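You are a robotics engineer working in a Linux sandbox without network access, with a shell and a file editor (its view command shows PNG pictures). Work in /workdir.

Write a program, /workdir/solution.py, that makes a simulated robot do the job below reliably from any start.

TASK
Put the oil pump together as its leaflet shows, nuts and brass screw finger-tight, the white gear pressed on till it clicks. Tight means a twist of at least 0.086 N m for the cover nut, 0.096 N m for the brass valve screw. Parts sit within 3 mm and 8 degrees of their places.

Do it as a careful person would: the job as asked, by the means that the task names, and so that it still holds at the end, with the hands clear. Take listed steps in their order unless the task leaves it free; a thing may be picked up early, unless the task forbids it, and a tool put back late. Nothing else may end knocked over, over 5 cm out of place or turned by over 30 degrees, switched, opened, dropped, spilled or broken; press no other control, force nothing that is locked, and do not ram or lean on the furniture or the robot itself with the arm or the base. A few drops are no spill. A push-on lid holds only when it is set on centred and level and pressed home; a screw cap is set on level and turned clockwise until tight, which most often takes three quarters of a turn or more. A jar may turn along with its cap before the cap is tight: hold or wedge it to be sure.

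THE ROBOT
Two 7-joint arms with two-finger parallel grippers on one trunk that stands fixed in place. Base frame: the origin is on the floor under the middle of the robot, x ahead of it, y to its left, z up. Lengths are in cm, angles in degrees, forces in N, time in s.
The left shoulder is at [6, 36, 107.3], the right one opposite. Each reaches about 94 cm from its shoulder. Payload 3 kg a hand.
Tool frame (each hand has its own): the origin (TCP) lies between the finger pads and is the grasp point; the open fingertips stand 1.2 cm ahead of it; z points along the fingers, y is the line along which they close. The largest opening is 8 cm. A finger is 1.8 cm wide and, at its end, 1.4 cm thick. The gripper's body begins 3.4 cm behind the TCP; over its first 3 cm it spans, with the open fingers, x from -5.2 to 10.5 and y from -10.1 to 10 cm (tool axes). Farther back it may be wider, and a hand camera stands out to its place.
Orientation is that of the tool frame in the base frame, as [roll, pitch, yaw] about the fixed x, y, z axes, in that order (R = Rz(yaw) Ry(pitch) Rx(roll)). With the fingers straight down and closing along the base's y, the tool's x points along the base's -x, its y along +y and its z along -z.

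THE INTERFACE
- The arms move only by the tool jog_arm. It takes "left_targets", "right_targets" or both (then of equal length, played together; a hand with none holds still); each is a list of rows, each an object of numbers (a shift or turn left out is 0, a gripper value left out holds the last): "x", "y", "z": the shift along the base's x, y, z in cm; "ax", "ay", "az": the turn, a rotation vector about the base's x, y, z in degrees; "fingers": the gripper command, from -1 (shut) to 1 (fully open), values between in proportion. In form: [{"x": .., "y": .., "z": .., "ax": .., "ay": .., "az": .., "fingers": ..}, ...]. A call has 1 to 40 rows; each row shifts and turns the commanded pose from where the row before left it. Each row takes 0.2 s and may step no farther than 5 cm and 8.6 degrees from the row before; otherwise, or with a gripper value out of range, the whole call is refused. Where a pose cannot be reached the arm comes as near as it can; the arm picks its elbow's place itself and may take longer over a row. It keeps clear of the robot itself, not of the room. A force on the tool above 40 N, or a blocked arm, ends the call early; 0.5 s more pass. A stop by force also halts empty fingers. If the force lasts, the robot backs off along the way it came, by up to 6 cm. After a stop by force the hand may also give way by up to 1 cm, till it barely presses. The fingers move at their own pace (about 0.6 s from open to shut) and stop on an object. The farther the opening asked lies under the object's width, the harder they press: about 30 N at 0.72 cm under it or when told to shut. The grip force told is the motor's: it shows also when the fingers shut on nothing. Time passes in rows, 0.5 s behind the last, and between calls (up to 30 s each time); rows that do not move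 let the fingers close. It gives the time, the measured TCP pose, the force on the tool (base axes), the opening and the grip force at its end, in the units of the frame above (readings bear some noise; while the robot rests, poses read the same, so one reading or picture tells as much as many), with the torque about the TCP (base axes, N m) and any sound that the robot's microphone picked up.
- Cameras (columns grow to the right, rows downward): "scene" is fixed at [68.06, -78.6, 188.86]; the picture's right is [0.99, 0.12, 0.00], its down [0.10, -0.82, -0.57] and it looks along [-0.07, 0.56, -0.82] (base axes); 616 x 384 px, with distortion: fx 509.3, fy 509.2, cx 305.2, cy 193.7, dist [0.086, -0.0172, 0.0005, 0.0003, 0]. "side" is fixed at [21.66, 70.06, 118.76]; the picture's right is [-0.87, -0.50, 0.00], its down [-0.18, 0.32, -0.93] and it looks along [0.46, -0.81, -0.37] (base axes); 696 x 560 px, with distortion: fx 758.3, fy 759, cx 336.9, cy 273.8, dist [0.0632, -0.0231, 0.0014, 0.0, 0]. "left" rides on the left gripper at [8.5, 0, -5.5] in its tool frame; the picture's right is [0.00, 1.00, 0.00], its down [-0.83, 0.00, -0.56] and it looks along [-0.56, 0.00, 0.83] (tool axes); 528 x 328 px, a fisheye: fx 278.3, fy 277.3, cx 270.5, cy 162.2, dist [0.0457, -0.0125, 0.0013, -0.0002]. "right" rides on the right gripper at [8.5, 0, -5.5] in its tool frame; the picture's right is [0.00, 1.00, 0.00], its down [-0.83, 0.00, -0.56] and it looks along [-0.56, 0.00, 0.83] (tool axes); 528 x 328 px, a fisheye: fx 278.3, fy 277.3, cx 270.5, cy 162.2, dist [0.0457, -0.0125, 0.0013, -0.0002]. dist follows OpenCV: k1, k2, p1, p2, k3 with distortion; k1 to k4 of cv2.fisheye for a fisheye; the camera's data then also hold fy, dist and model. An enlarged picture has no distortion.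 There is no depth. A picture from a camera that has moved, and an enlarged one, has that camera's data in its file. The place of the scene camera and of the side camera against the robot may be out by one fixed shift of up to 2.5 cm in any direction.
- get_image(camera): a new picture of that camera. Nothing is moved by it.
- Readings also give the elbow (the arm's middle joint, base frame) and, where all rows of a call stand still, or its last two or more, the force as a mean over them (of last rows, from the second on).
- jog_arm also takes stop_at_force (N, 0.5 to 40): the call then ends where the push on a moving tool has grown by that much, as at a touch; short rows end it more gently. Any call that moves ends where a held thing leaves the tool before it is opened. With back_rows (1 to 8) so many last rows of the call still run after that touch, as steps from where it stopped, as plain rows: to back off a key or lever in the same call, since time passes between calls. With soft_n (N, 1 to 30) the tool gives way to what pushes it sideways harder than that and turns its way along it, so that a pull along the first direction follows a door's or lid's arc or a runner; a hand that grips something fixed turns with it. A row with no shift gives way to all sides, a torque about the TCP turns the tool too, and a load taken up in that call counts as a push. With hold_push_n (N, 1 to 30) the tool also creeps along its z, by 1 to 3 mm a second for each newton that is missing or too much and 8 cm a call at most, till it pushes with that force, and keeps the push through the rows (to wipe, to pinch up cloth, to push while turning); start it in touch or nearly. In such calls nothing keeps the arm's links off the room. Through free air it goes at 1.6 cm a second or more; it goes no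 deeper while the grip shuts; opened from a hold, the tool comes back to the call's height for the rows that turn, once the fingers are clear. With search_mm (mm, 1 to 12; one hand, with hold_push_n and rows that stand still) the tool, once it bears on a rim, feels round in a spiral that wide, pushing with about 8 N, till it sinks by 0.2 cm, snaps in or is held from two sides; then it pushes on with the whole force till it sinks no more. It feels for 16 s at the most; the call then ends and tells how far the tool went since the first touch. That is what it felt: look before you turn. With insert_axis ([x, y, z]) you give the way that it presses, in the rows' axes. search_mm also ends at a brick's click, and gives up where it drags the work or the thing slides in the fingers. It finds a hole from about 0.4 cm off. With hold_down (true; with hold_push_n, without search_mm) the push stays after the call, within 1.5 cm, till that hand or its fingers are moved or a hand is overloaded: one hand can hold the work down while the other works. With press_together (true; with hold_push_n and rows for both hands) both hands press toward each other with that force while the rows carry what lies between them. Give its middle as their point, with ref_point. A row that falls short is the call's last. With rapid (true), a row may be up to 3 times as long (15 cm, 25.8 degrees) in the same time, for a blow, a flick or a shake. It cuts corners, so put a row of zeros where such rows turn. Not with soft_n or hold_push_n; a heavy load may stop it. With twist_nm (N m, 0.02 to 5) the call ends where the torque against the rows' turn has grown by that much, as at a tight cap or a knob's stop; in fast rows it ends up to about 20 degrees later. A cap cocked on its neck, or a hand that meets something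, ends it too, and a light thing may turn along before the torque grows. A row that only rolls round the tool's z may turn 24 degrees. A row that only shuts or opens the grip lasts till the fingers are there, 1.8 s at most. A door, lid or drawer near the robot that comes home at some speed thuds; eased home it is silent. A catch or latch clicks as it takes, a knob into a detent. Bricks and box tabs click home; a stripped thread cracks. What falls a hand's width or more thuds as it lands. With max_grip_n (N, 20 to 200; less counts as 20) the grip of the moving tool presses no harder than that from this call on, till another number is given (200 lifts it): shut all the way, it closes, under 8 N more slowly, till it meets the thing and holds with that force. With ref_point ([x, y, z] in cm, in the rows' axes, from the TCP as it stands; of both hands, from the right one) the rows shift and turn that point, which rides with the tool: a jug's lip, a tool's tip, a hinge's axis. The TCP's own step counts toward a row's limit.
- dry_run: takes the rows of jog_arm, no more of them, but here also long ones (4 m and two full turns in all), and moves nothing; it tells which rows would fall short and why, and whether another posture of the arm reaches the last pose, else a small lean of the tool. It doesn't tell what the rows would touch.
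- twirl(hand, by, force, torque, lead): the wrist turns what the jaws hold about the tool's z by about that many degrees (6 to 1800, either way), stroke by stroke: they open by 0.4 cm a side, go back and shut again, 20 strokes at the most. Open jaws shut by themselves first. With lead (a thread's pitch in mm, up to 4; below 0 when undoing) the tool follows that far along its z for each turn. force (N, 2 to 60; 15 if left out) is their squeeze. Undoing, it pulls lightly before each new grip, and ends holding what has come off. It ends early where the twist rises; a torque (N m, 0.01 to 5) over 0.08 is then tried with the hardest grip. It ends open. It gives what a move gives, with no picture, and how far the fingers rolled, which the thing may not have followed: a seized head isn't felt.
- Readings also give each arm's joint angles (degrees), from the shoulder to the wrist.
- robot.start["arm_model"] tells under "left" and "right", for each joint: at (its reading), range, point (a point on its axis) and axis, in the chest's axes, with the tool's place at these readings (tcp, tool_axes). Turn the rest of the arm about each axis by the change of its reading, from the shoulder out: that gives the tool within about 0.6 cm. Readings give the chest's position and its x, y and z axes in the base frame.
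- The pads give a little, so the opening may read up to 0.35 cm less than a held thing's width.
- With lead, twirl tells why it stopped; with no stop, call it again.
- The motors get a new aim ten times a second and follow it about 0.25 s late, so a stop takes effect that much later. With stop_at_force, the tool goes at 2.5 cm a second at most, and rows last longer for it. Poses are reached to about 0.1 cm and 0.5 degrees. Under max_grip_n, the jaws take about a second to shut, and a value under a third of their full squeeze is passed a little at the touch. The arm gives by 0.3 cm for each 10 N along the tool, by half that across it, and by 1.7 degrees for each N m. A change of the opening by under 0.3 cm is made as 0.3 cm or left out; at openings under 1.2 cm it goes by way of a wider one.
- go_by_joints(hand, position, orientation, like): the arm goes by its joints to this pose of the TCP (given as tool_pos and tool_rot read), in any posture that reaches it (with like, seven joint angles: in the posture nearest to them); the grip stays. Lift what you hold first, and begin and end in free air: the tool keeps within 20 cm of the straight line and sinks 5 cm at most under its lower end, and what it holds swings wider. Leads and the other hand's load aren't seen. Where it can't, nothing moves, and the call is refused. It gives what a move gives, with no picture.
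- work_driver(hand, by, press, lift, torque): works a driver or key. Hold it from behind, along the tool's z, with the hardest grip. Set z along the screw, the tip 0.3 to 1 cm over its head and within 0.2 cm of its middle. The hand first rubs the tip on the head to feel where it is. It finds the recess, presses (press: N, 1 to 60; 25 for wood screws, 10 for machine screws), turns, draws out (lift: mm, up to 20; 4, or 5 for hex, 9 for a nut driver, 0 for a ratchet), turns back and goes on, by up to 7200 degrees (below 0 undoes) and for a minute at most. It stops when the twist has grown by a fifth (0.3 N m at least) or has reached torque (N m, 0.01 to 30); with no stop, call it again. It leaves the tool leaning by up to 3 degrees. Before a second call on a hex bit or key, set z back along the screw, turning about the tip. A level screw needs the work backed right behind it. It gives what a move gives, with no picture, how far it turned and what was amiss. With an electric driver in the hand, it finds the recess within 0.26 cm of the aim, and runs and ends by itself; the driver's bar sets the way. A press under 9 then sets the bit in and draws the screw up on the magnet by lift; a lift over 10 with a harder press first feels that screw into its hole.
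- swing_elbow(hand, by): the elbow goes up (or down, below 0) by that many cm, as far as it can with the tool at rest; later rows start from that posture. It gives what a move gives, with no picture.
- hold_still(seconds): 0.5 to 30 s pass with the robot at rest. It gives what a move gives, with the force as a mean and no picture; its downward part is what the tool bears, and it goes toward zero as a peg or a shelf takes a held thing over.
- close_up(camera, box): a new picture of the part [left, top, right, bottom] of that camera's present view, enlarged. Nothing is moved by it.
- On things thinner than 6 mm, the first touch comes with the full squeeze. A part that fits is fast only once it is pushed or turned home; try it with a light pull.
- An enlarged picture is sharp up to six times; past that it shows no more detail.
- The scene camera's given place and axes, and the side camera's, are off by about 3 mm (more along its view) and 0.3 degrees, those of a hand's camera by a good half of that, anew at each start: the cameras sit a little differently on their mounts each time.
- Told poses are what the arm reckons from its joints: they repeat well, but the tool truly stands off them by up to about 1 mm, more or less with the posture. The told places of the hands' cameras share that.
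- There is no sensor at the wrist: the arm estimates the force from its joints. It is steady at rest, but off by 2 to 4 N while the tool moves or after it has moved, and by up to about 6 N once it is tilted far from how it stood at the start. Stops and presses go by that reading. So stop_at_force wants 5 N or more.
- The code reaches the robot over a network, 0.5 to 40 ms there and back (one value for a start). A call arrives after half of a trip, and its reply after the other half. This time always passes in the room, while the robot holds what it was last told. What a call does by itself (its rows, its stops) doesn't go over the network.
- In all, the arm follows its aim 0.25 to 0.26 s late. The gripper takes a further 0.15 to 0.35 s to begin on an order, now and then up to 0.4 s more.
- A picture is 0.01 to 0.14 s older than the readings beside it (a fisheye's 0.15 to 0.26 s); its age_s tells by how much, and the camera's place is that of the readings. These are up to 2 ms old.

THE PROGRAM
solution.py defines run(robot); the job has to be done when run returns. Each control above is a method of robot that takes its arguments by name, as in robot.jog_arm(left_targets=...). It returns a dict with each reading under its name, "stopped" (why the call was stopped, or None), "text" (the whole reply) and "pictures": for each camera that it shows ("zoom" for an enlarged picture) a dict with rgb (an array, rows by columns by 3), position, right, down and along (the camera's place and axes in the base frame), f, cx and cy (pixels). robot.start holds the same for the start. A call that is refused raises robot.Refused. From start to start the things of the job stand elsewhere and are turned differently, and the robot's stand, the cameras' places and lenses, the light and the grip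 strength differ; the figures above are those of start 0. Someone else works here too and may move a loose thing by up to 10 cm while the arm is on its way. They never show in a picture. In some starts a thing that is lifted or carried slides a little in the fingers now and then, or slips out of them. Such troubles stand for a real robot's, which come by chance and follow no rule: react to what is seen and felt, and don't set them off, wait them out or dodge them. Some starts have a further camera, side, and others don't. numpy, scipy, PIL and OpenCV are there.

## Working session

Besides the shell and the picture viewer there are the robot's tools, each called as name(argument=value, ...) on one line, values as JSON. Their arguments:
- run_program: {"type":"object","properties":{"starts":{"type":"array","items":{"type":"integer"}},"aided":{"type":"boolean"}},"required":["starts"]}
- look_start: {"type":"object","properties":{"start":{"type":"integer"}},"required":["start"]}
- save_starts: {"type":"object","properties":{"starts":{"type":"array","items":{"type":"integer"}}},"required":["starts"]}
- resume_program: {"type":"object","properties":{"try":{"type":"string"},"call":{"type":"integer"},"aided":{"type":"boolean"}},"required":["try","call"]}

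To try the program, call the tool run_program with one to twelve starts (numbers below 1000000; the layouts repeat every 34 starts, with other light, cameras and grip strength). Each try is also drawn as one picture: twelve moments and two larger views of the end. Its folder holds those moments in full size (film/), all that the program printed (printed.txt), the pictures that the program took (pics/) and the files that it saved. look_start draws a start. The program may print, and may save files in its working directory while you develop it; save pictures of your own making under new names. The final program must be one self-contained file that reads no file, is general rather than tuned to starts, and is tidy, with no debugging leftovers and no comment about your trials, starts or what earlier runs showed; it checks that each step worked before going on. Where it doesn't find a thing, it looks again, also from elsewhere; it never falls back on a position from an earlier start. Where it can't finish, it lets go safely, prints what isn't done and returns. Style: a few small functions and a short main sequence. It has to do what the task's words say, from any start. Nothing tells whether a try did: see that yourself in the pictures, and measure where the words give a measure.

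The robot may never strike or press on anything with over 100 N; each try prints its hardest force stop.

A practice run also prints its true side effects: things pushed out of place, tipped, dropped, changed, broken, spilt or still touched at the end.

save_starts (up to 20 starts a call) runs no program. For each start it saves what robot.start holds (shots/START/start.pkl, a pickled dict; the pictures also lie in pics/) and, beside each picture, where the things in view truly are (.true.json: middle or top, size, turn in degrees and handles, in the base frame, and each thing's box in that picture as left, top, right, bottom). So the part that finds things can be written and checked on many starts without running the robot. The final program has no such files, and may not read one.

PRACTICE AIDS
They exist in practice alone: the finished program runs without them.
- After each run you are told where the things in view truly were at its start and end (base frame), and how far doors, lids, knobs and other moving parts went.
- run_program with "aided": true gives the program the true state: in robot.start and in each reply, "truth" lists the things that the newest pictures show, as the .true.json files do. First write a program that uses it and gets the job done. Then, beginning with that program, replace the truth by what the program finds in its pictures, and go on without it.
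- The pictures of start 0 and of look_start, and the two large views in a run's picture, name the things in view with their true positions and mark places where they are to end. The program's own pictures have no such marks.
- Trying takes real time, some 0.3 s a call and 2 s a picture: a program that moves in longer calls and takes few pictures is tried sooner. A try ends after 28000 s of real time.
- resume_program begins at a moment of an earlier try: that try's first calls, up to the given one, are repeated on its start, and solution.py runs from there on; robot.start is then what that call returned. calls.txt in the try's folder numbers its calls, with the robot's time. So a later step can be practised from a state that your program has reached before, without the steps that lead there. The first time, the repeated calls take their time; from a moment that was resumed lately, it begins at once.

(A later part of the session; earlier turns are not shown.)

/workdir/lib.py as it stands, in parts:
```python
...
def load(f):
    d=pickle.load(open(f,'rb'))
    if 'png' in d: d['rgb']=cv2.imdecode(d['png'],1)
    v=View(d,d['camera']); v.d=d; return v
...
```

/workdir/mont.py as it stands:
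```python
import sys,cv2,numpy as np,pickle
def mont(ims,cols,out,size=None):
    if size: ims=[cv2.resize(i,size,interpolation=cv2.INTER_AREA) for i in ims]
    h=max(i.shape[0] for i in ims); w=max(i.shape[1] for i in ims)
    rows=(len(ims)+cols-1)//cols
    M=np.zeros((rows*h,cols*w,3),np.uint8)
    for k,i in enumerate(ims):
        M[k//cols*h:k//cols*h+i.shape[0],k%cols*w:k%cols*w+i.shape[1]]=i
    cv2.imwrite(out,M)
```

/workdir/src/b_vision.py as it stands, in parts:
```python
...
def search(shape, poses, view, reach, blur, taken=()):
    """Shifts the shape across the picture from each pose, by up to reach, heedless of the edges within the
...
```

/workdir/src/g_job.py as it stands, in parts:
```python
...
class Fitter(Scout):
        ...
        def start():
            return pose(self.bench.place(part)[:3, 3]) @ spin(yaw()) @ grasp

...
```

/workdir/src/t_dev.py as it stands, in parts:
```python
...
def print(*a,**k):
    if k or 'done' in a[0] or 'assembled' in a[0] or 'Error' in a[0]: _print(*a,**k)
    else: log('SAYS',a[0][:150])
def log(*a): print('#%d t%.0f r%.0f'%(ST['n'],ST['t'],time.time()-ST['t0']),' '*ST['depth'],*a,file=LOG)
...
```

```bash
cd /workdir && sed -n 261,480p src/g_job.py; cat src/t_dev.py; cat e41.py e42.py
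```

```text
            part.clicked = 'snap' in str(hand.reply.get('heard'))
            if stopped or part.clicked:
                break
        hand.move(hand.pose, free=False)
        if not part.clicked:
            raise Trouble(f'the {part.name} does not click')

    def turn(self, part, angle, **options):
        """Turns the nut or screw clockwise along its thread."""
        hand, body = self.hand, self.bench.body
        sunk = raised(part.pose, -min(part.pitch * angle / 360, part.pose[2, 3] - part.seat[2])) @ spin(-angle)
        hand.go(body @ sunk @ inv(body @ part.pose) @ hand.aim, free=False, max_grip_n=part.grip, **options)
        part.pose = sunk
        if hand.width < .75 * part.holds[0][1]:
            raise Trouble(f'the {part.name} is not between the fingers')

    def resists(self, part, angle):
        """Grips the flats and turns by small steps. Tells whether the part is so tight that it spreads the jaws,
        which takes a twist of about 0.14 N m."""
        hand = self.hand
        hand.fingers(0, max_grip_n=part.grip)
        flats = hand.width
        if flats >= part.holds[0][1]:
            part.pose = part.pose @ spin(17)    # the jaws met its corners
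            return False
        for step in np.diff(np.r_[0:angle - 5:20, angle]):
            before = part.pose
            self.turn(part, step)
            if hand.width > flats + .08:
                part.pose = before
                return True
        return False

    def measure(self, part, earlier=()):
        """Sees where the body is and how the part sits in it. Gives the picture and whether the part shows in it."""
        bench = self.bench
        view = self.look(carry(bench.place(part), part.shape.middle), 5)
        bench.find_body([view, *earlier], part)
        covers, view.covers = view.covers, view.covers[:1] + bench.things(part)
        guesses = [bench.body @ raised(part.pose, z - part.pose[2, 3]) @ spin(turned)
                   for z in (part.pose[2, 3], part.seat[2]) for turned in ((0, 20, -20) if part.pitch else (0,))]
        slack = (.03, .03, .3, .3, .3, 8) if part.pitch else (.07, .07, .3, 1, 1, 8)
        fits = [refine(part.shape, T, [view], slack) for T in guesses]
        score, T = max(((agreement(part.shape, T, view), inv(bench.body) @ T) for T in fits), key=lambda fit: fit[0])
        view.covers = covers
        if score > .45:
            part.pose = pose((*part.seat[:2], T[2, 3])) @ spin(heading(T))
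        return view, score > .45

    def draw_near(self, screw):
        """Slides the pump a little way toward the robot by its valve, unless a hand can stand upright over that."""
        bench, valve = self.bench, pose(carry(self.bench.body, (*VALVE, 0)))
        upright = valve @ tool_at((0, 0, TOWER + 2), 0)
        nearest = max(self.hands, key=lambda hand: hand.spare(upright))
        shift = (bench.first + 3.5 * unit(nearest.shoulder - bench.first) - bench.body[:3, 3]) * (1, 1, 0)
        if nearest.spare(upright) < 1 < np.linalg.norm(shift):
            tools = valve @ np.array([grip(TOWER - 1.3, *way) for way in product(range(-90, 91, 5), range(0, 36, 5))])
            tool = self.approach(screw, tools, 2.75, 4)
            self.hand.go(tool, step=.4, stop_at_force=8)
            self.hand.fingers(0, max_grip_n=200)
            self.hand.go(pose(shift) @ self.hand.pose, step=.25)
            self.let_go()
            self.overview()

    def tighten(self, part):
        """Turns the nut or screw on, stroke by stroke, till it has twice been found tight."""
        hand, grasp, first, last = self.planner(part).strokes()
        opening, tight = part.holds[0][1] + PLAY, 0

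        def yaw():
            return first - (first - heading(self.bench.place(part)) - 30) % 60

        def start():
            return pose(self.bench.place(part)[:3, 3]) @ spin(yaw()) @ grasp

        def far():
            return part.pose[2, 3] > part.seat[2] + .08

        self.use(hand)
        hand.fingers(opening)
        self.travel(raised(start(), 4))
        above = self.measure(part)[0]
        hand.go(raised(start(), 1.5), step=1)
        if not self.measure(part, [above])[1]:
            return
        hand.go(raised(start(), 1.2), start(), step=.3, stop_at_force=8)
        for _ in range(22):
            hand.settle(start(), .05)
            if not far():
                tight += self.resists(part, yaw() - last)
                if tight == 2:
                    return self.let_go()
                hand.go(start(), free=False, opening=opening)
            for _ in range(400 // (first - last)):
                if far():
                    self.turn(part, yaw() - last, opening=0)
                    hand.go(start(), free=False, opening=opening)
            self.measure(part)
        raise Trouble(f'the {part.name} does not get tight')

    def peer(self, part):
        """Looks down the valve's bore. Tells whether the plunger covers its black floor, or the blue spring is in it."""
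        bench = self.bench
        eye = carry(bench.body, (*VALVE, 19))
        self.approach(part, np.array([viewpoint(eye, *way) for way in product(range(-150, 151, 15), (-15, -25))]), 3)
        view = self.look(carry(bench.body, (*VALVE, TOWER)), 5)
        bench.find_body([view], part)
        rings = np.array([np.c_[radius * RAYS + VALVE, np.full(360, z)] for radius, z in ((.2, 3.2), (.53, 5.1), (.95, TOWER))])
        floor, wall, top = np.median(view.sample(view.rgb, carry(bench.body, rings)), 1) + 1
        return wall[2] / top[2] > 1.25 * wall[0] / top[0] if part.shape is SPRING else floor.sum() > .12 * top.sum()

    def confirm(self, part):
        """Looks, if need be from several sides, whether the part is in its place."""
        if part.sinks:
            return self.peer(part)
        above = self.bench.place(part)[:3, 3] + (0, 0, 8)
        for yaw in (0, -60, 60):
            with suppress(Trouble):
                ways = product((yaw, yaw - 15, yaw + 15), range(-10, 41, 10))
                self.approach(part, np.array([tool_at(above, *way) for way in ways]), 3)
                part.view, seen = self.measure(part)
                if seen:
                    return True
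        return False

    def check(self, part):
        """Sees that the part is down on its seat."""
        seen = not part.sinks and self.measure(part)[1]
        if not ((seen or self.confirm(part)) and part.down):
            raise Trouble(f'the {part.name} is not down on its seat')
        part.pose[2, 3] = part.seat[2]

    def fetch(self, part):
        """Takes the part up so that it can go in, if need be by way of the mat. Gives its pose at the seat."""
        for _ in range(4):
            plan = self.take(part)
            if plan.direct:
                return plan.goal
            self.set_down(plan.goal)
        raise Trouble(f'the {part.name} can not be taken so that it goes in')

    def fit(self, part):
        """One try at a step of the leaflet."""
        if part.pose is None:
            raise Trouble(f'the {part.name} is not in sight')
        if not part.fitted:
            seat = self.fetch(part)
            self.put_in(part, seat)
            if part.shape is GEAR:
                self.press(part)
            part.pose, part.fitted = raised(seat, part.entered - part.seat[2]), True
            if part.pitch:
                self.turn(part, 30)
            self.let_go()
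        if part.shape is SCREW:
            self.draw_near(part)
        if part.pitch:
            self.tighten(part)
        self.check(part)

    def release(self):
        """Puts back what the hand still carries, and lets go. What it lost over its place may have fallen in."""
        hand, part = self.hand, self.load
        hand.rest()
        if part and not part.fitted:
            if hand.width > .7 * self.gripped:
                hand.go(raised(hand.pose, 3), step=.5)
                return self.set_down(part.pose)
            T = inv(self.bench.body) @ hand.pose @ self.held
            if np.hypot(*T[:2, 3] - part.seat[:2]) < 2:
                part.pose, part.fitted = pose((*part.seat[:2], part.entered)) @ spin(heading(T)), True
        self.let_go()

    def recover(self, part):
        """Gets ready for a try, trusting nothing that was seen before."""
        if self.tries:
            self.release()
        self.overview()
        if not (part.fitted and self.confirm(part)):
            part.fitted = False
            self.survey()
        elif not part.down and not part.pitch:
            part.pose, part.fitted = self.bench.place(part), False    # it has to come off again

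    def complete(self, part):
        """Does a step of the leaflet, with new tries after any trouble; tells whether it is done."""
        for self.tries in range(6):
            try:
                if self.tries or part.pose is None:
                    self.recover(part)
                self.fit(part)
                return True
            except self.mishaps as trouble:
                print(f'{part.name}: {trouble}')
        return False

    def withdraw(self):
        for act in (self.release, lambda: self.travel(self.hand.home)):
            try:
                act()
            except self.mishaps as trouble:
                print(trouble)


def run(robot):
    fitter = Fitter(robot)
    undone = list(fitter.bench.parts)
    while undone and fitter.complete(undone[0]):
        undone.pop(0)
    fitter.withdraw()
    print('Not done: ' + ', '.join(part.name for part in undone) if undone else 'The oil pump is assembled.')


import pickle, time, re, os, traceback, functools
np.set_printoptions(precision=3, suppress=True, linewidth=200)
LOG=open('log.txt','w',buffering=1); ST=dict(n=0,t=0,k=0,depth=0,last=None,t0=time.time())
RESUME=None
_print=print
def print(*a,**k):
    if k or 'done' in a[0] or 'assembled' in a[0] or 'Error' in a[0]: _print(*a,**k)
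    else: log('SAYS',a[0][:150])
def log(*a): print('#%d t%.0f r%.0f'%(ST['n'],ST['t'],time.time()-ST['t0']),' '*ST['depth'],*a,file=LOG)
def P(T): return 'None' if T is None else '%s h%.1f t%.1f'%(T[:3,3].round(2),heading(T),tilt(T))
def PT(T): return '%s y%.0f l%.0f'%(T[:3,3].round(2),heading(T@DOWN),tilt(T@DOWN))
def keep(view,name,items=(),raw=True):
    im=view.rgb[:,:,::-1].copy()
    for (shape,T),col in zip(items,((0,0,255),(255,0,255),(0,255,255))*9):
        if T is None: continue
        cov=view.covers; view.covers=[c for c in cov if c[0] is not shape]
        for u in view.edges(shape,T)[1]: cv2.circle(im,tuple(np.rint(u*8).astype(int).tolist()),4,col,-1,cv2.LINE_AA,3)
        view.covers=cov
    ST['k']+=1; f='%04d_%d_%s'%(ST['n'],ST['k'],name.replace(' ','_'))
    cv2.imwrite(f+'.jpg',im)
    pickle.dump(dict(png=cv2.imencode('.png',view.rgb)[1],f=view.f,cx=view.centre[0],cy=view.centre[1],camera=view.camera,poses=[T for s,T in items],tool=view.covers[0][1] if view.covers else None),open(f+'.pkl','wb'))
class Spy:
    def __init__(s,robot): s.r=robot; s.start=robot.start; s.Refused=robot.Refused
    def __getattr__(s,name):
        def call(**k):
            r=getattr(s.r,name)(**k); ST['n']+=1; ST['t']=r.get('t',ST['t'])
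            extra=[l for l in r['text'].split('\n') if not re.match(r'(t|left_|right_|chest)[a-z_ ]*:',l) and l.strip() and 'joints allow' not in l]
            if name not in('close_up','get_image'):
                h='left' if 'left_targets' in k else 'right'
                line=' '.join(map(str,(name,h[0],len(k.get(h+'_targets',())),{a:b for a,b in k.items() if 'targets' not in a},r.get(h+'_tool_pos'),r.get(h+'_tool_rot'),'F',r.get(h+'_wrist_force'),'T',r.get(h+'_torque'),'w',r.get(h+'_gripper_width'),r.get(h+'_joint angles'),extra)))
                print('#%d t%.1f'%(ST['n'],ST['t']),line,file=CALLS)
                if extra and any('stops so far' not in e for e in extra): log('   !',name,r.get(h+'_tool_pos'),r.get(h+'_wrist_force'),[re.sub('; the commanded.*|the force on the tool changed by as much as was asked','',e) for e in extra])
            return r
        return call
CALLS=open('moves.txt','w',buffering=1)
def trace(cls,name,after=None,before=None):
    f=getattr(cls,name)
    def g(self,*a,**k):
        pre=before(self,*a) if before else None
        ST['depth']+=1
        try: r=f(self,*a,**k)
        except Trouble as e:
            if not hasattr(e,'seen'):
                e.seen=1; log('TROUBLE in',name,e)
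                if ST['last']: keep(ST['last'],'trouble')
            raise
        finally: ST['depth']-=1
        if after: after(self,r,pre,*a)
        return r
    setattr(cls,name,g)
def _last(self,r,pre,*a): ST['last']=r
trace(Hand,'look',_last)
_agreement=agreement; SC={}
def agreement(shape,T,v):
    a=_agreement(shape,T,v); k=id(shape) if isinstance(shape,Shape) else 0
    SC[k]=(v,max(a,SC[k][1]) if k in SC and SC[k][0] is v else a); return a
def _ag(shape,T,v): return '%.2f'%SC[id(shape) if shape is not BODY else 0][1]
def _ag0(shape,T,v):
    cov=v.covers; v.covers=[c for c in cov if c[0] is not shape]; a=agreement(shape,T,v); v.covers=cov; return '%.2f'%a
trace(Hand,'calibrate',lambda s,r,p:log('mount',s.side,(s.mount@inv(CAMERA))[:3,3],turn_between(CAMERA,s.mount)))
trace(Scout,'survey',lambda s,r,p:[log('found',q.name,P(q.pose),q.pose is not None and (keep(q.view,'found',[(q.shape,q.pose)]) or _ag0(q.shape,q.pose,q.view))) for q in s.bench.parts if not q.fitted],lambda s:log('survey'))
trace(Scout,'overview',lambda s,r,p:log('overview',P(s.bench.body)))
trace(Scout,'second_look',lambda s,r,p,part,T,v:(log('second',part.name,P(T),'>',P(r[1]),'%.2f'%r[0]),keep(r[2],'second',[(part.shape,r[1])])))
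trace(Scout,'inspect',lambda s,r,p,part:(log('inspect',part.name,P(part.pose),part.pose[:3,3]-p[:3,3],r,_ag(part.shape,part.pose,part.view)),keep(part.view,'inspect',[(part.shape,part.pose)])),lambda s,part:part.pose)
trace(Planner,'fetch',lambda s,r,p:log('plan %.1f'%r.cost,r.hand.side,'direct' if r.direct else 'STAGE t%.0f'%tilt(r.goal),'w%.1f'%r.width,PT(s.part.pose@r.grasp),'>',PT((s.bench.body@r.goal if r.direct else r.goal)@r.grasp),'margin',s.margin))
trace(Planner,'strokes',lambda s,r,p:log('strokes',r[0].side,PT(r[1]),r[2:]))
trace(Fitter,'grasp',lambda s,r,p,part,plan:(log('grasped w',s.hand.width,'two-view',part.pose[:3,3]-p[:3,3],_ag(part.shape,part.pose,ST['last'])),keep(ST['last'],'grasp',[(part.shape,part.pose)])),lambda s,part,plan:part.pose)
trace(Fitter,'watch',lambda s,r,p,*a:(log('watch held',s.held[:3,3]-p[0][:3,3],turn_between(p[0],s.held).round(1),_ag(s.load.shape,s.hand.pose@s.held,r),'body',P(s.bench.body),s.bench.body[:3,3]-p[1][:3,3],_ag(BODY,s.bench.body,r)),keep(r,'watch',[(s.load.shape,s.hand.pose@s.held),(BODY,s.bench.body)])),lambda s,*a:(s.held,s.bench.body))
trace(Fitter,'lower',lambda s,r,p,d:log('lower short %.2f'%r,'foot',P(inv(s.bench.body)@s.hand.pose@s.held),s.hand.reply[s.hand.side+'_wrist_force']))
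trace(Fitter,'stir',lambda s,r,p:log('STIR foot',P(inv(s.bench.body)@s.hand.pose@s.held),s.hand.reply[s.hand.side+'_wrist_force']))
trace(Fitter,'press',lambda s,r,p,part:log('pressed',P(inv(s.bench.body)@s.hand.pose@s.held)))
trace(Fitter,'resists',lambda s,r,p,part,a:log('TIGHT' if r else 'free',P(part.pose),'%.0f'%a,s.hand.width,s.hand.reply[s.hand.side+'_torque']))
trace(Fitter,'measure',lambda s,r,p,part,*a:(log('measure %.2f h%.0f > %.2f h%.0f'%(p[0][2,3],heading(p[0]),part.pose[2,3],heading(part.pose)),r[1],_ag(part.shape,s.bench.place(part),r[0]),'body',(s.bench.body[:3,3]-p[1][:3,3]).round(2),'%.1f'%heading(s.bench.body)),keep(r[0],'measure',[(part.shape,s.bench.place(part)),(BODY,s.bench.body)])),lambda s,part,*a:(part.pose,s.bench.body))
trace(Bench,'locate',lambda s,r,p,v:(log('locate',r,P(s.mat),P(s.body),P(s.easel)),keep(v,'wide',[(PAD,s.mat),(BODY,s.body),(PRINT,s.easel)])))
trace(Bench,'adjust',lambda s,r,p,v:max(apart(p[0],s.mat),apart(p[1],s.easel))>.12 and log('adjust',P(s.mat),P(s.easel)),lambda s,v:(s.mat,s.easel))
trace(Scout,'scan',lambda s,r,p,*a:keep(r[0],'scan'))
def _snap(s,part):
    b=s.bench; log('==== step',b.parts.index(part),part.name,'tries',s.tries)
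    pickle.dump(dict(n=ST['n'],mat=b.mat,body=b.body,easel=b.easel,fix=[T for _,T in b.fixtures],parts=[(q.pose,q.fitted,q.view and (dict(rgb=q.view.rgb,f=q.view.f,cx=q.view.centre[0],cy=q.view.centre[1]),q.view.camera) if q.pose is not None and tilt(q.pose)>4 else None) for q in b.parts],mounts=[h.mount for h in s.hands],hand=s.hands.index(s.hand),step=b.parts.index(part)),open('state_%d.pkl'%ST['n'],'wb'))
trace(Fitter,'fit',None,_snap)
def _peer(s,r,p,part):
    v=ST['last']; rings=np.array([np.c_[radius * RAYS + VALVE, np.full(360, z)] for radius, z in ((.2, 3.2), (.53, 5.1), (.95, TOWER))])
    f,w,t=np.median(v.sample(v.rgb,carry(s.bench.body,rings)),1)+1
    log('PEER',part.name,r,'floor %.2f blue %.2f'%(f.sum()/t.sum(),w[2]/t[2]/(w[0]/t[0])),f,w,t,carry(inv(s.bench.body),v.eye).round(1)); keep(v,'peer',[(BODY,s.bench.body)])
trace(Fitter,'peer',_peer)
trace(Fitter,'recover',None,lambda s,part:log('RECOVER',s.load and s.load.name,s.hand.width))
trace(Fitter,'draw_near',lambda s,r,p,q:log('draw',P(p),'>',P(s.bench.body)),lambda s,q:s.bench.body); trace(Fitter,'confirm',lambda s,r,p,q:log('CONFIRM',r,P(q.pose))); trace(Fitter,'check'); trace(Fitter,'tighten'); trace(Fitter,'put_in'); trace(Fitter,'take'); trace(Fitter,'set_down',lambda s,r,p,g:log('set down',P(g)))
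def _resume(s,robot):
    d=pickle.load(open(RESUME,'rb')); s.hands=[Hand(robot,x) for x in('left','right')]; s.hand=s.hands[d['hand']]; s.load=s.held=s.gripped=None; s.tries=0; s.mishaps=(Trouble,robot.Refused)
    b=s.bench=Bench(); b.mat,b.body,b.easel=d['mat'],d['body'],d['easel']; b.fixtures=[(HOLDER,T) for T in d['fix']]; b.first=b.body[:3,3]
    for h,m in zip(s.hands,d['mounts']): h.mount=m
    for q,(T,f,v) in zip(b.parts,d['parts']): q.pose,q.fitted,q.view=T,f,v and View(*v)
    f=Fitter.complete; Fitter.complete=lambda s,part: f(s,part) if b.parts.index(part)>=d['step'] else True
QUICK=False
if QUICK:
    _m,_t,_c=Fitter.turn,Fitter.tighten,Fitter.check
    class _Done(Exception): pass
    def _turn(s,part,*a,**k):
        _m(s,part,*a,**k); part.n=getattr(part,'n',0)+1
        if part.n>3: raise _Done
    def _tighten(s,part):
        try: _t(s,part)
        except _Done: s.let_go()
    Fitter.turn,Fitter.tighten,Fitter.check=_turn,_tighten,lambda s,part: s.measure(part) if part.pitch else _c(s,part)
_run=run
def run(robot):
    if RESUME: Scout.__init__=_resume; ST['n']=int(RESUME.split('_')[-1][:-4])
    try: _run(Spy(robot))
    except Exception: log(traceback.format_exc()); print(traceback.format_exc()[-700:])
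    import resource; log('END',resource.getrusage(0).ru_maxrss//1000,'MB cpu',int(time.process_time()))
from e20 import *
import re
D='031_start58'
d=pickle.load(open(f'runs/{D}/state_748.pkl','rb'))
b=Bench(); b.mat,b.body,b.easel=d['mat'],d['body'],d['easel']; b.fixtures=[(HOLDER,T) for T in d['fix']]
for q,(T,f,v) in zip(b.parts,d['parts']): q.pose,q.fitted=T,f
m=re.findall(r'mount (\w+) \[(.*?)\] \[(.*?)\]',open(f'runs/{D}/log.txt').read())[1]
R=pose((0,0,0),np.array(m[2].split(),float)); R[:3,3]=np.array(m[1].split(),float); M=R@CAMERA
def pc(n):
    v=pic(D,n); T=v.camera@inv(CAMERA); v.camera=T@M; v.covers+=b.things(); return v
print([ (q.name,q.pose is not None,q.fitted) for q in b.parts])
ims=[]
for n in (613,617):
    v=pc(n); mid=carry(b.mat,(2,-10,0)); t=time.time()
    sp=b.spots(v,mid,mid[1]+np.array((-12,22)),True); print(np.round(sp,1).tolist(),time.time()-t)
    im=overlay(v,[])
    for s in sp: cv2.circle(im,tuple(v.pixels(s).astype(int).tolist()),6,(0,0,255),2)
    ims.append(im)
s=[p for p in sp if np.hypot(*(p[:2]-(63.9,-11.2)))<2][0]
v=pc(626); t=time.time(); sc,T=b.match(b.parts[5],v,s,False); print(sc,P(T),time.time()-t); ims.append(overlay(v,[(NUT,T)]))
mont(ims,3,'v/a.png',(520,520))
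class H(Hand):
    def __init__(s,side): s.side=side; s.sign=1 if side=='left' else -1; s.shoulder=np.array((6,36*s.sign,107.3))
b.parts[5].pose=T
p=Planner(b,b.parts[5],[H('left'),H('right')]); pl=p.fetch(); print(pl.cost,pl.hand.side,pl.direct,P(T@pl.grasp@DOWN),p.margin)
exec(open("lib.py").read())
D='033_start117'
for f in sorted(glob.glob(f'runs/{D}/00[12]*wide.pkl'))[:4]:
    v=load(f); v.covers=[(jaws(8),v.d['tool'])]
    bf=best_fit
    def spy(shape,*a,**k):
        r=bf(shape,*a,**k); print('  ',{id(PAD):'mat',id(BODY):'body',id(PRINT):'print'}[id(shape)],'%.2f'%r[0],P(r[1])); return r
    best_fit=spy; print(f,Bench().locate(v)); best_fit=bf
```

```bash
cd /workdir && cat lib.py e20.py ed.py sm.sh lg.sh; ls runs | tail -20; ./lg.sh 033_start115 | tail -60
```

```text
import os; os.environ['OMP_NUM_THREADS']='1'; os.environ['OPENBLAS_NUM_THREADS']='1'
import pickle,glob,time,sys
for _p in os.environ.get('SRC','a_geom b_vision c_parts c2_list d_motion e_bench f_plan g_job').split(): exec(open(f'/workdir/src/{_p}.py').read())
np.set_printoptions(precision=3, suppress=True, linewidth=170)
from mont import mont
def load(f):
    d=pickle.load(open(f,'rb'))
    if 'png' in d: d['rgb']=cv2.imdecode(d['png'],1)
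    v=View(d,d['camera']); v.d=d; return v
def overlay(view,items,k=1,col=(0,0,255)):
    im=cv2.resize(view.rgb[:,:,::-1],None,fx=k,fy=k,interpolation=cv2.INTER_CUBIC)
    for shape,T in items:
        px=view.edges(shape,T)[1]
        for u in px: cv2.circle(im,tuple(np.rint(((u+.5)*k-.5)*8).astype(int).tolist()),5,col,-1,cv2.LINE_AA,3)
    return im
def P(T): return '%s yaw %.1f tilt %.1f'%(T[:3,3].round(2),heading(T),tilt(T))
def ortho(view,z,x0,x1,y0,y1,k):
    X,Y=np.meshgrid(np.arange(x1,x0,-1/k),np.arange(y1,y0,-1/k),indexing='ij')
    px=view.pixels(np.stack([X,Y,np.full_like(X,z)],-1)).astype(np.float32)
    return cv2.remap(view.rgb[:,:,::-1].copy(),px,None,cv2.INTER_CUBIC)
from lib import *
import json
def pic(d,n):
    j=json.load(open(f'runs/{d}/pics/{n:03d}_zoom.json')); rgb=cv2.imread(f'runs/{d}/pics/{n:03d}_zoom.png')[:,:,::-1].copy()
    C=np.eye(4); C[:3,:3]=np.array([j['right'],j['down'],j['along']]).T; C[:3,3]=j['position']
    v=View(dict(rgb=rgb,f=j['f'],cx=j['cx'],cy=j['cy']),C); v.covers=[(jaws(8),C@inv(CAMERA))]; return v
if __name__=='__main__':
    b=Bench(); b.mat=pose((67.66,-14.95,75.2)); b.body=pose((70.7,-14.2,75.2)); b.easel=pose((78.67,-16.45,74.02))
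    ims=[]
    for n,y in ((36,-10),(47,10)):
        v=pic('023_start5',n); v.covers+=b.things(); mid=carry(b.mat,(2,y,0))
        sp=b.spots(v,mid,mid[1]+np.array((-12,12))); print(np.round(sp,1))
        im=overlay(v,[]); c=v.corners(.35*v.scale(mid)); 
        for s in sp: cv2.circle(im,tuple(v.pixels(s).astype(int).tolist()),6,(0,0,255),2)
        ims+=[im,cv2.applyColorMap(np.uint8((c*300).clip(0,255)),cv2.COLORMAP_JET)]
    mont(ims,4,'v/a.png',(480,480))
    for n in (49,54):
      v=pic('023_start5',n); v.covers+=b.things()
      print(b.match(b.parts[9],v,np.array((62,-9.8,75.25)),False)[0])
def sub(f,a,b):
    s=open('/workdir/src/'+f).read(); assert s.count(a)==1,(f,a,s.count(a)); open('/workdir/src/'+f,'w').write(s.replace(a,b))
def between(f,a,b,new):
    s=open('/workdir/src/'+f).read(); i=s.index(a); j=s.index(b,i+1) if b else len(s); open('/workdir/src/'+f,'w').write(s[:i]+new+s[j:])
#!/bin/bash
for d in /workdir/runs/$1_*; do echo "== $(basename $d)"; /workdir/lg.sh $(basename $d) | grep "TROUBLE\|STAGE\|RECOVER\|margin 3\|STIR\|END\|Error\| ! .*\(reach\|heard: [^s]\)" ; done
#!/bin/bash
# lg.sh DIR [from to] : brief log;  ALL=1 for all lines
awk -v a=${2:-0} -v b=${3:-99999} -v all=${ALL:-0} '{n=substr($1,2)+0} n<a||n>b||/swing_elbow|SAYS|RECOVER None|adjust |locate T|overview|mount/{next} all==1||/TROUBLE|left the tool/||!/watch held|  found |  inspect |grasped w|measure [0-9]|free |stopped in row/' /workdir/runs/$1/log.txt | sed -E 's/np.int64//g; s/ +/ /g; s/ r[0-9]+ / /; s/; the commanded.*//; s/, .stops so far.*//' | cut -c1-${W:-170}
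031_start104
031_start49
031_start58
031_start65
032_start102
032_start104
032_start105
032_start106
032_start107
032_start108
032_start109
032_start58
033_start110
033_start111
033_start112
033_start113
033_start114
033_start115
033_start116
033_start117
#322 t431 lower short 0.31 foot [-3.6 -0.02 5.66] h40.0 t0.4 [0.8, 0.0, 0.0]
#324 t435 strokes right [-0. 0. 1.5] y0 l0 ((40), (-40))
#429 t661 TIGHT [-3.6 0. 4.92] h9.9 t0.0 60 1.39 [-0.1, 0.27, 0.0]
#435 t670 TIGHT [-3.6 0. 4.9] h16.6 t0.0 27 1.39 [-0.06, 0.07, 0.25]
#437 t673 ==== step 5 cover nut tries 0
#437 t673 plan 9.3 right direct w1.3 [ 80.08 -36.34 76.81] y4 l15 > [83.87 -9.31 81.72] y20 l15 margin 7
#459 t707 lower short 0.26 foot [3.69 0.03 5.61] h50.0 t0.3 [1.4, -1.9, 3.2]
#461 t711 strokes right [-0.03 0. 1.66] y0 l20 ((55), (-25))
#583 t996 TIGHT [3.6 0. 4.91] h26.6 t0.0 62 1.39 [-0.23, 0.18, -0.05]
#588 t1003 TIGHT [3.6 0. 4.92] h29.3 t0.0 24 1.39 [-0.22, 0.11, 0.24]
#590 t1006 ==== step 6 drive gear tries 0
#590 t1006 plan 4.8 right direct w5.0 [ 72.68 -43.77 75.43] y74 l5 > [80.5 -9.06 82.73] y-0 l5 margin 7
#599 t1024 ! jog_arm [76.36, -27.15, 82.57] [0.5, -0.2, -1.1] ['stopped in row 10 (right hand): the held thing left the tool']
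#599 t1024 TROUBLE in put_in the right hand was stopped: stopped in row 10 (right hand): the held thing left the tool
#599 t1024 RECOVER drive gear 0.71
#607 t1040 survey
#669 t1066 ==== step 6 drive gear tries 1
#669 t1066 plan 4.2 right direct w5.0 [ 76.81 -30.98 76.68] y-4 l5 > [80.53 -9.05 82.71] y0 l5 margin 7
#686 t1119 lower short 0.16 foot [0. 0.01 6.16] h10.2 t0.2 [0.5, 0.0, 2.0]
#695 t1125 ! jog_arm [80.61, -9.04, 82.65] [-4.2, -1.2, 19.8] ['heard: snap']
#696 t1126 pressed [0.15 0.06 6.03] h10.2 t0.9
#698 t1130 ==== step 7 relief plunger tries 0
#698 t1130 plan 17.9 left direct w1.2 [85.76 2. 77.87] y-41 l40 > [ 80.12 -13.54 79.23] y-50 l40 margin 7
#718 t1171 lower short -0.04 foot [ 0.01 -4.98 5.01] h-10.1 t0.1 [-0.7, -2.0, 1.0]
#723 t1189 PEER relief plunger True floor 0.39 blue 0.94 [61. 60. 54.] [52. 51.5 48. ] [150. 152. 148.] [ 0.3 -4.9 19.1]
#723 t1189 CONFIRM True [ 0. -5. 5.05] h-10.0 t0.0
#723 t1189 ==== step 8 relief spring tries 0
#723 t1189 plan 6.9 right direct w1.2 [73.79 8.59 77.46] y11 l15 > [ 80.4 -14.34 80.69] y50 l15 margin 7
#742 t1221 lower short 0.05 foot [-0.01 -5.03 5.1 ] h39.9 t0.4 [-0.4, 0.0, 1.0]
#746 t1229 PEER relief spring True floor 0.30 blue 1.61 [50. 51. 50.] [31. 37. 49.] [167. 168. 164.] [ 0. -5. 19.2]
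#746 t1229 CONFIRM True [ 0. -5. 5.05] h40.0 t0.0
#746 t1229 ==== step 9 valve screw tries 0
#746 t1229 plan 10.8 right direct w1.9 [82.82 1.61 77.47] y38 l25 > [ 80.36 -14.57 82.74] y60 l25 margin 7
#755 t1245 ! jog_arm [82.88, 1.63, 80.05] [-0.8, -0.8, 0.2] ['stopped in row 5 (right hand): the held thing left the tool']
#755 t1245 TROUBLE in grasp the right hand was stopped: stopped in row 5 (right hand): the held thing left the tool
#755 t1245 RECOVER valve screw 0.82
#763 t1261 survey
#827 t1332 second valve screw [83.58 0.42 76.32] h-103.0 t93.9 > [83.7 0.32 76.23] h-112.4 t90.4 0.22
#830 t1336 second valve screw [80.2 -9.92 82.91] h178.0 t27.3 > [81.07 -9.49 81.44] h-168.2 t33.1 0.00
#878 t1399 second valve screw [83.55 0.31 76.22] h-52.6 t90.3 > [83.63 0.32 76.11] h-52.3 t89.3 0.40
#878 t1399 ==== step 9 valve screw tries 1
#878 t1399 TROUBLE in fetch there is no way to take the valve screw
#887 t1423 survey
#930 t1486 second valve screw [83.59 0.38 76.23] h-52.6 t90.5 > [83.57 0.38 76.22] h-52.8 t90.2 0.37
#930 t1486 ==== step 9 valve screw tries 2
#930 t1486 TROUBLE in fetch there is no way to take the valve screw
#940 t1512 survey
#992 t1575 second valve screw [83.56 0.34 76.23] h-111.9 t90.2 > [83.59 0.36 76.14] h-111.2 t90.2 0.54
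#992 t1575 ==== step 9 valve screw tries 3
#992 t1575 TROUBLE in fetch there is no way to take the valve screw
#1002 t1602 survey
#1060 t1666 second valve screw [83.58 0.33 76.23] h-112.8 t90.1 > [83.64 0.33 76.13] h-112.0 t90.0 0.59
#1060 t1666 ==== step 9 valve screw tries 4
#1060 t1666 TROUBLE in fetch there is no way to take the valve screw
#1070 t1691 survey
#1132 t1761 second valve screw [83.56 0.43 76.29] h-110.8 t93.9 > [83.67 0.33 76.16] h-111.8 t90.2 0.33
#1181 t1827 second valve screw [83.61 0.35 76.23] h-52.8 t90.3 > [83.62 0.35 76.18] h-51.8 t89.4 0.36
#1181 t1827 ==== step 9 valve screw tries 5
#1181 t1827 TROUBLE in fetch there is no way to take the valve screw
#1184 t1840 END 411 MB cpu 836
```

```bash
cd /workdir && ls runs/033_start115 | tail -40; ./lg.sh 033_start111 | sed -n 1,200p | tail -42
```

```text
1132_185_second.pkl
1136_186_scan.jpg
1136_186_scan.pkl
1146_187_scan.jpg
1146_187_scan.pkl
1153_188_scan.jpg
1153_188_scan.pkl
1171_189_scan.jpg
1171_189_scan.pkl
1181_190_second.jpg
1181_190_second.pkl
1181_191_found.jpg
1181_191_found.pkl
1181_192_trouble.jpg
1181_192_trouble.pkl
calls.txt
film
film.png
log.txt
moves.txt
pics
printed.txt
solution.py
state_1060.pkl
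state_1181.pkl
state_120.pkl
state_258.pkl
state_280.pkl
state_302.pkl
state_437.pkl
state_590.pkl
state_669.pkl
state_698.pkl
state_723.pkl
state_746.pkl
state_76.pkl
state_878.pkl
state_930.pkl
state_99.pkl
state_992.pkl
#146 t183 plan 1.4 right direct w2.4 [ 63.13 -26.45 77.29] y8 l0 > [70.75 -4.18 81.37] y0 l0 margin 7
#156 t198 ! jog_arm [69.46, -7.43, 86.01] [-3.1, -0.5, -0.4] ['stopped in row 12 (right hand): the held thing left the tool']
#156 t198 TROUBLE in put_in the right hand was stopped: stopped in row 12 (right hand): the held thing left the tool
#156 t198 RECOVER cover 0.0
#164 t210 survey
#237 t275 second cover [ 67.98 -18.08 76.87] h96.2 t179.0 > [ 67.98 -18.08 76.88] h80.5 t179.1 0.71
#240 t309 second cover nut [68.58 -1.23 77.52] h144.9 t119.4 > [68.55 -1.2 77.62] h143.2 t119.1 0.14
#244 t313 second cover nut [78.47 0.24 74.67] h16.2 t55.6 > [78.94 0.34 74.3 ] h10.1 t55.2 0.14
#247 t317 second cover nut [68.48 -1.31 77.47] h136.0 t116.9 > [68.22 -0.94 78.34] h140.1 t118.7 0.10
#252 t332 second cover nut [78.74 15.67 74.68] h-5.9 t56.1 > [78.82 15.63 74.56] h-6.2 t56.7 0.24
#256 t346 second cover nut [ 77.95 -24.53 76.39] h-135.0 t125.6 > [ 78.15 -24.26 76.07] h-134.7 t123.8 0.00
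#301 t373 ==== step 3 cover tries 1
#301 t373 TROUBLE in fetch there is no way to take the cover
#311 t397 survey
#372 t465 second cover [ 67.96 -18.06 76.87] h-172.2 t179.4 > [ 67.98 -18.07 76.9 ] h27.5 t179.4 0.59
#372 t465 ==== step 3 cover tries 2
#372 t465 TROUBLE in fetch there is no way to take the cover
#381 t482 survey
#435 t549 second cover [ 75.73 -15.92 78.42] h43.4 t64.5 > [ 75.68 -15.93 78.6 ] h33.1 t63.8 0.16
#439 t554 second cover [ 67.93 -18.01 75.28] h12.9 t0.1 > [ 67.96 -18.04 76.06] h11.7 t1.1 0.47
#442 t588 second cover nut [71.64 2.46 77.25] h-33.1 t89.5 > [71.68 2.46 77.08] h-30.7 t89.7 0.06
#446 t592 second cover nut [71.48 2.51 77.25] h-41.0 t90.6 > [71.61 2.53 76.67] h-52.7 t91.0 0.00
#449 t596 second cover nut [71.31 -3.28 80.04] h64.3 t88.4 > [71.5 -3.39 78.78] h67.0 t87.4 0.00
#452 t602 second cover nut [ 76.18 -36.25 76.04] h135.3 t87.0 > [ 76.47 -36.19 75.28] h143.2 t87.1 0.09
#455 t605 second cover nut [ 68.51 -36.28 76.04] h107.0 t86.3 > [ 68.44 -36.18 75.29] h107.7 t91.5 0.00
#510 t631 ==== step 3 cover tries 3
#510 t631 plan 3.0 right direct w2.4 [ 68. -18.02 78.23] y22 l1 > [70.65 -4.19 81.34] y10 l0 margin 7
#519 t652 TROUBLE in grasp the fingers did not close on the cover as they should
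#527 t666 survey
#595 t730 second cover [ 67.97 -18.07 76.89] h125.8 t179.5 > [ 67.98 -18.08 76.86] h81.8 t179.9 0.69
#595 t730 ==== step 3 cover tries 4
#595 t730 TROUBLE in fetch there is no way to take the cover
#603 t750 survey
#670 t815 second cover [ 67.98 -18.09 76.87] h96.5 t178.9 > [ 67.99 -18.1 76.85] h11.4 t179.4 0.68
#674 t850 second cover nut [75.03 -2.19 80.37] h-135.2 t125.1 > [74.53 -3. 81.12] h-131.2 t125.1 0.38
#677 t854 second cover nut [ 77.92 -23.8 76.39] h-134.5 t124.1 > [ 77.44 -24.14 77.1 ] h-138.2 t123.9 0.10
#680 t859 second cover nut [78.45 0. 74.67] h29.6 t55.2 > [79.08 0.46 74.08] h29.5 t53.6 0.28
#683 t862 second cover nut [68.09 -1.6 77.51] h137.6 t118.4 > [68.32 -1.93 76.76] h134.9 t118.0 0.00
#686 t865 second cover nut [66.53 -6.63 79.96] h98.0 t70.7 > [66.81 -6.49 79.09] h96.3 t70.3 0.33
#686 t865 ==== step 3 cover tries 5
#686 t865 TROUBLE in fetch there is no way to take the cover
#689 t880 END 430 MB cpu 690
```

```bash
cd /workdir && cat m.py; ls runs/033_start111 | grep -i "found\|second" | grep jpg | head -40; ls runs/033_start115 | grep jpg | tail -22 | head -12; SZ=640 python3 m.py 2 033_start115 1060 1136 1146 1153 ; ls runs/033_start115/film
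```

```text
import sys,glob,os
from mont import *
cols,d=int(sys.argv[1]),sys.argv[2]
fs=[]
for p in sys.argv[3:]: fs+=sorted(glob.glob(f'runs/{d}/{p}*.jpg'))
ims=[]
for f in fs:
    i=cv2.imread(f); cv2.putText(i,f.split('/')[-1][:-4],(4,16),0,.55,(0,255,255),1); ims.append(i)
sz=int(os.environ.get('SZ',500))
mont(ims,cols,'v/a.png',(sz,sz))
0079_10_found.jpg
0079_11_found.jpg
0079_12_found.jpg
0079_13_found.jpg
0079_14_found.jpg
0079_15_found.jpg
0079_16_found.jpg
0079_7_found.jpg
0079_8_found.jpg
0079_9_found.jpg
0237_45_second.jpg
0240_46_second.jpg
0244_47_second.jpg
0247_48_second.jpg
0252_49_second.jpg
0256_50_second.jpg
0301_55_found.jpg
0301_56_found.jpg
0301_57_found.jpg
0301_58_found.jpg
0301_59_found.jpg
0301_60_found.jpg
0301_61_found.jpg
0372_69_second.jpg
0372_70_found.jpg
0372_71_found.jpg
0372_72_found.jpg
0372_73_found.jpg
0372_74_found.jpg
0372_75_found.jpg
0372_76_found.jpg
0435_84_second.jpg
0439_85_second.jpg
0442_86_second.jpg
0446_87_second.jpg
0449_88_second.jpg
0452_89_second.jpg
0455_90_second.jpg
0510_100_found.jpg
0510_101_found.jpg
1001_171_scan.jpg
1005_172_scan.jpg
1019_173_scan.jpg
1032_174_scan.jpg
1047_175_scan.jpg
1060_176_second.jpg
1060_177_found.jpg
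1060_178_trouble.jpg
1064_179_wide.jpg
1069_180_scan.jpg
1073_181_scan.jpg
1092_182_scan.jpg
00_0s.png
01_41s.png
02_126s.png
03_182s.png
04_259s.png
05_431s.png
06_594s.png
07_913s.png
08_1090s.png
09_1276s.png
10_1572s.png
11_1840s.png
```

View /workdir/v/a.png

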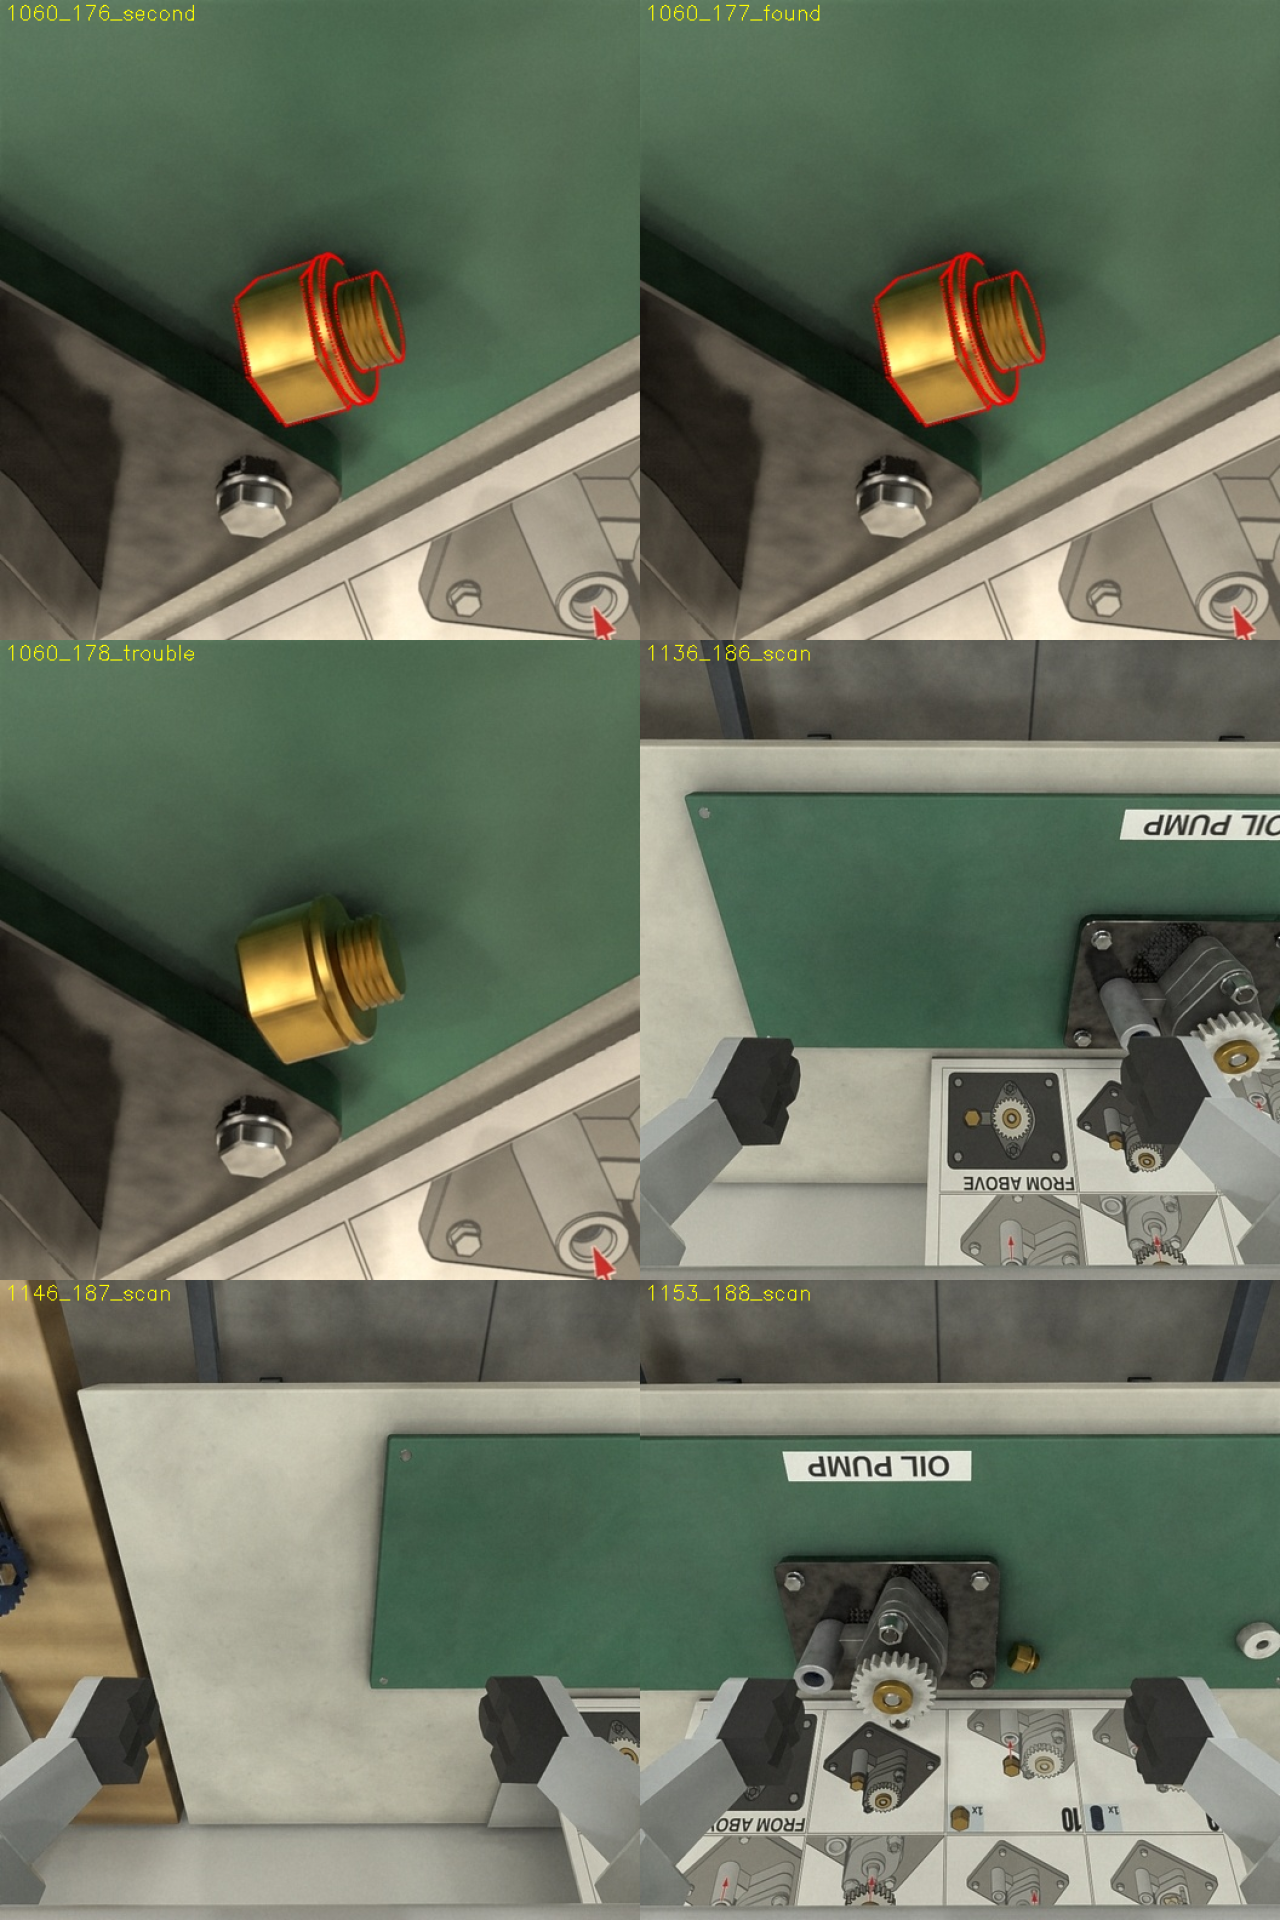

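```bash
cd /workdir && python3 - <<'E'
import glob,re
seen=set()
for f in sorted(glob.glob('runs/*/log.txt')):
    L=open(f).read().split('\n')
    for i,l in enumerate(L):
        if ' ! ' in l and 'left the tool' in l:
            step=[x for x in L[:i] if '==== step' in x]
            if not step: continue
            name=re.search(r'step \d+ (.*?)( tries|$)',step[-1]).group(1)
            at=re.search(r'\[(.*?)\]',l).group(1)
            nxt=[x for x in L[i:] if 'found '+name in x or 'CONFIRM True' in x][:1]
            print(f.split('/')[1],name,'| at',at,'|',re.sub(r'\s+',' ',nxt[0])[10:90] if nxt else None)
E
python3 - <<'E'
import pickle
d=pickle.load(open('/workdir/shots/0/start.pkl','rb'))
for s in ('left','right'):
    m=d['arm_model'][s]
    print(type(m), m.keys() if hasattr(m,'keys') else m)
    for j in m['joints']: print(j)
    print({k:v for k,v in m.items() if k!='joints'})
E
```

```text
025_start0 drive gear | at 63.29, -32.16, 79.27 | r601 found drive gear [ 63.3 -32.1 75.22] h5.4 t0.1 0.76
025_start7 drive gear | at 78.95, -40.67, 79.15 | r571 found drive gear [ 78.91 -40.48 75.25] h2.9 t0.0 0.78
028_start36 drive gear | at 68.71, -3.86, 79.19 | r1063 found drive gear [68.88 -3.77 75.22] h-2.7 t0.0 0.76
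028_start36 valve screw | at 79.72, -0.01, 83.81 | None
028_start36 valve screw | at 79.75, -0.09, 83.81 | None
028_start36 valve screw | at 79.89, -0.16, 83.79 | None
028_start36 valve screw | at 79.76, 0.09, 83.8 | None
028_start36 valve screw | at 79.64, -0.2, 83.8 | None
028_start49 valve screw | at 80.55, 1.22, 83.9 | None
028_start49 valve screw | at 80.63, 0.33, 83.82 | None
028_start49 valve screw | at 80.78, 0.23, 83.8 | None
028_start49 valve screw | at 80.82, 0.32, 83.74 | None
028_start49 valve screw | at 80.27, 0.83, 83.82 | None
028_start49 valve screw | at 80.15, 0.77, 83.84 | None
028_start58 valve screw | at 68.46, 3.02, 84.48 |  r1469 found valve screw None False
028_start64 valve screw | at 80.07, -5.06, 83.83 | None
028_start64 valve screw | at 80.02, -5.09, 83.81 | None
028_start64 valve screw | at 79.82, -5.11, 83.82 | None
028_start64 valve screw | at 79.9, -5.1, 83.83 | None
028_start64 valve screw | at 79.91, -5.11, 83.83 | None
028_start64 valve screw | at 79.97, -5.15, 83.82 | None
028_start65 outer rotor | at 70.87, -4.17, 81.8 | r1253 found outer rotor None False
031_start58 shaft | at 67.03, 21.59, 83.79 | r1113 found shaft [66.86 21.6 75.21] h76.0 t0.4 0.68
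031_start58 cover nut | at 63.18, -7.99, 85.15 |  r1663 found cover nut [ 50.73 -16.49 74.01] h35.2 t0.1 0.64
031_start65 drive gear | at 66.22, -13.65, 83.71 |  r1404 found drive gear [ 64.92 -16.32 75.24] h2.7 t0.0 0.76
032_start109 outer rotor | at 79.63, -10.81, 83.96 | r506 found outer rotor [79.19 -4.26 75.18] h2.3 t0.2 0.70
033_start111 cover | at 69.46, -7.43, 86.01 | r606 found cover [ 67.98 -18.08 76.88] h80.5 t179.1 0.73
033_start112 cover nut | at 89.85, -31.47, 85.1 | r922 found cover nut [ 91.07 -34.5 74. ] h-0.2 t0.1 0.59
033_start115 drive gear | at 76.36, -27.15, 82.57 |  r1292 found drive gear [ 76.91 -30.98 75.23] h6.4 t0.1 0.80
033_start115 valve screw | at 82.88, 1.63, 80.05 |  r1713 found valve screw [83.63 0.32 76.11] h-52.3 t89.3 0.40
<class 'dict'> dict_keys(['at', 'range', 'point', 'axis', 'slides', 'tcp', 'tool_axes'])Traceback (most recent call last):
  File "<stdin>", line 6, in <module>
KeyError: 'joints'
```

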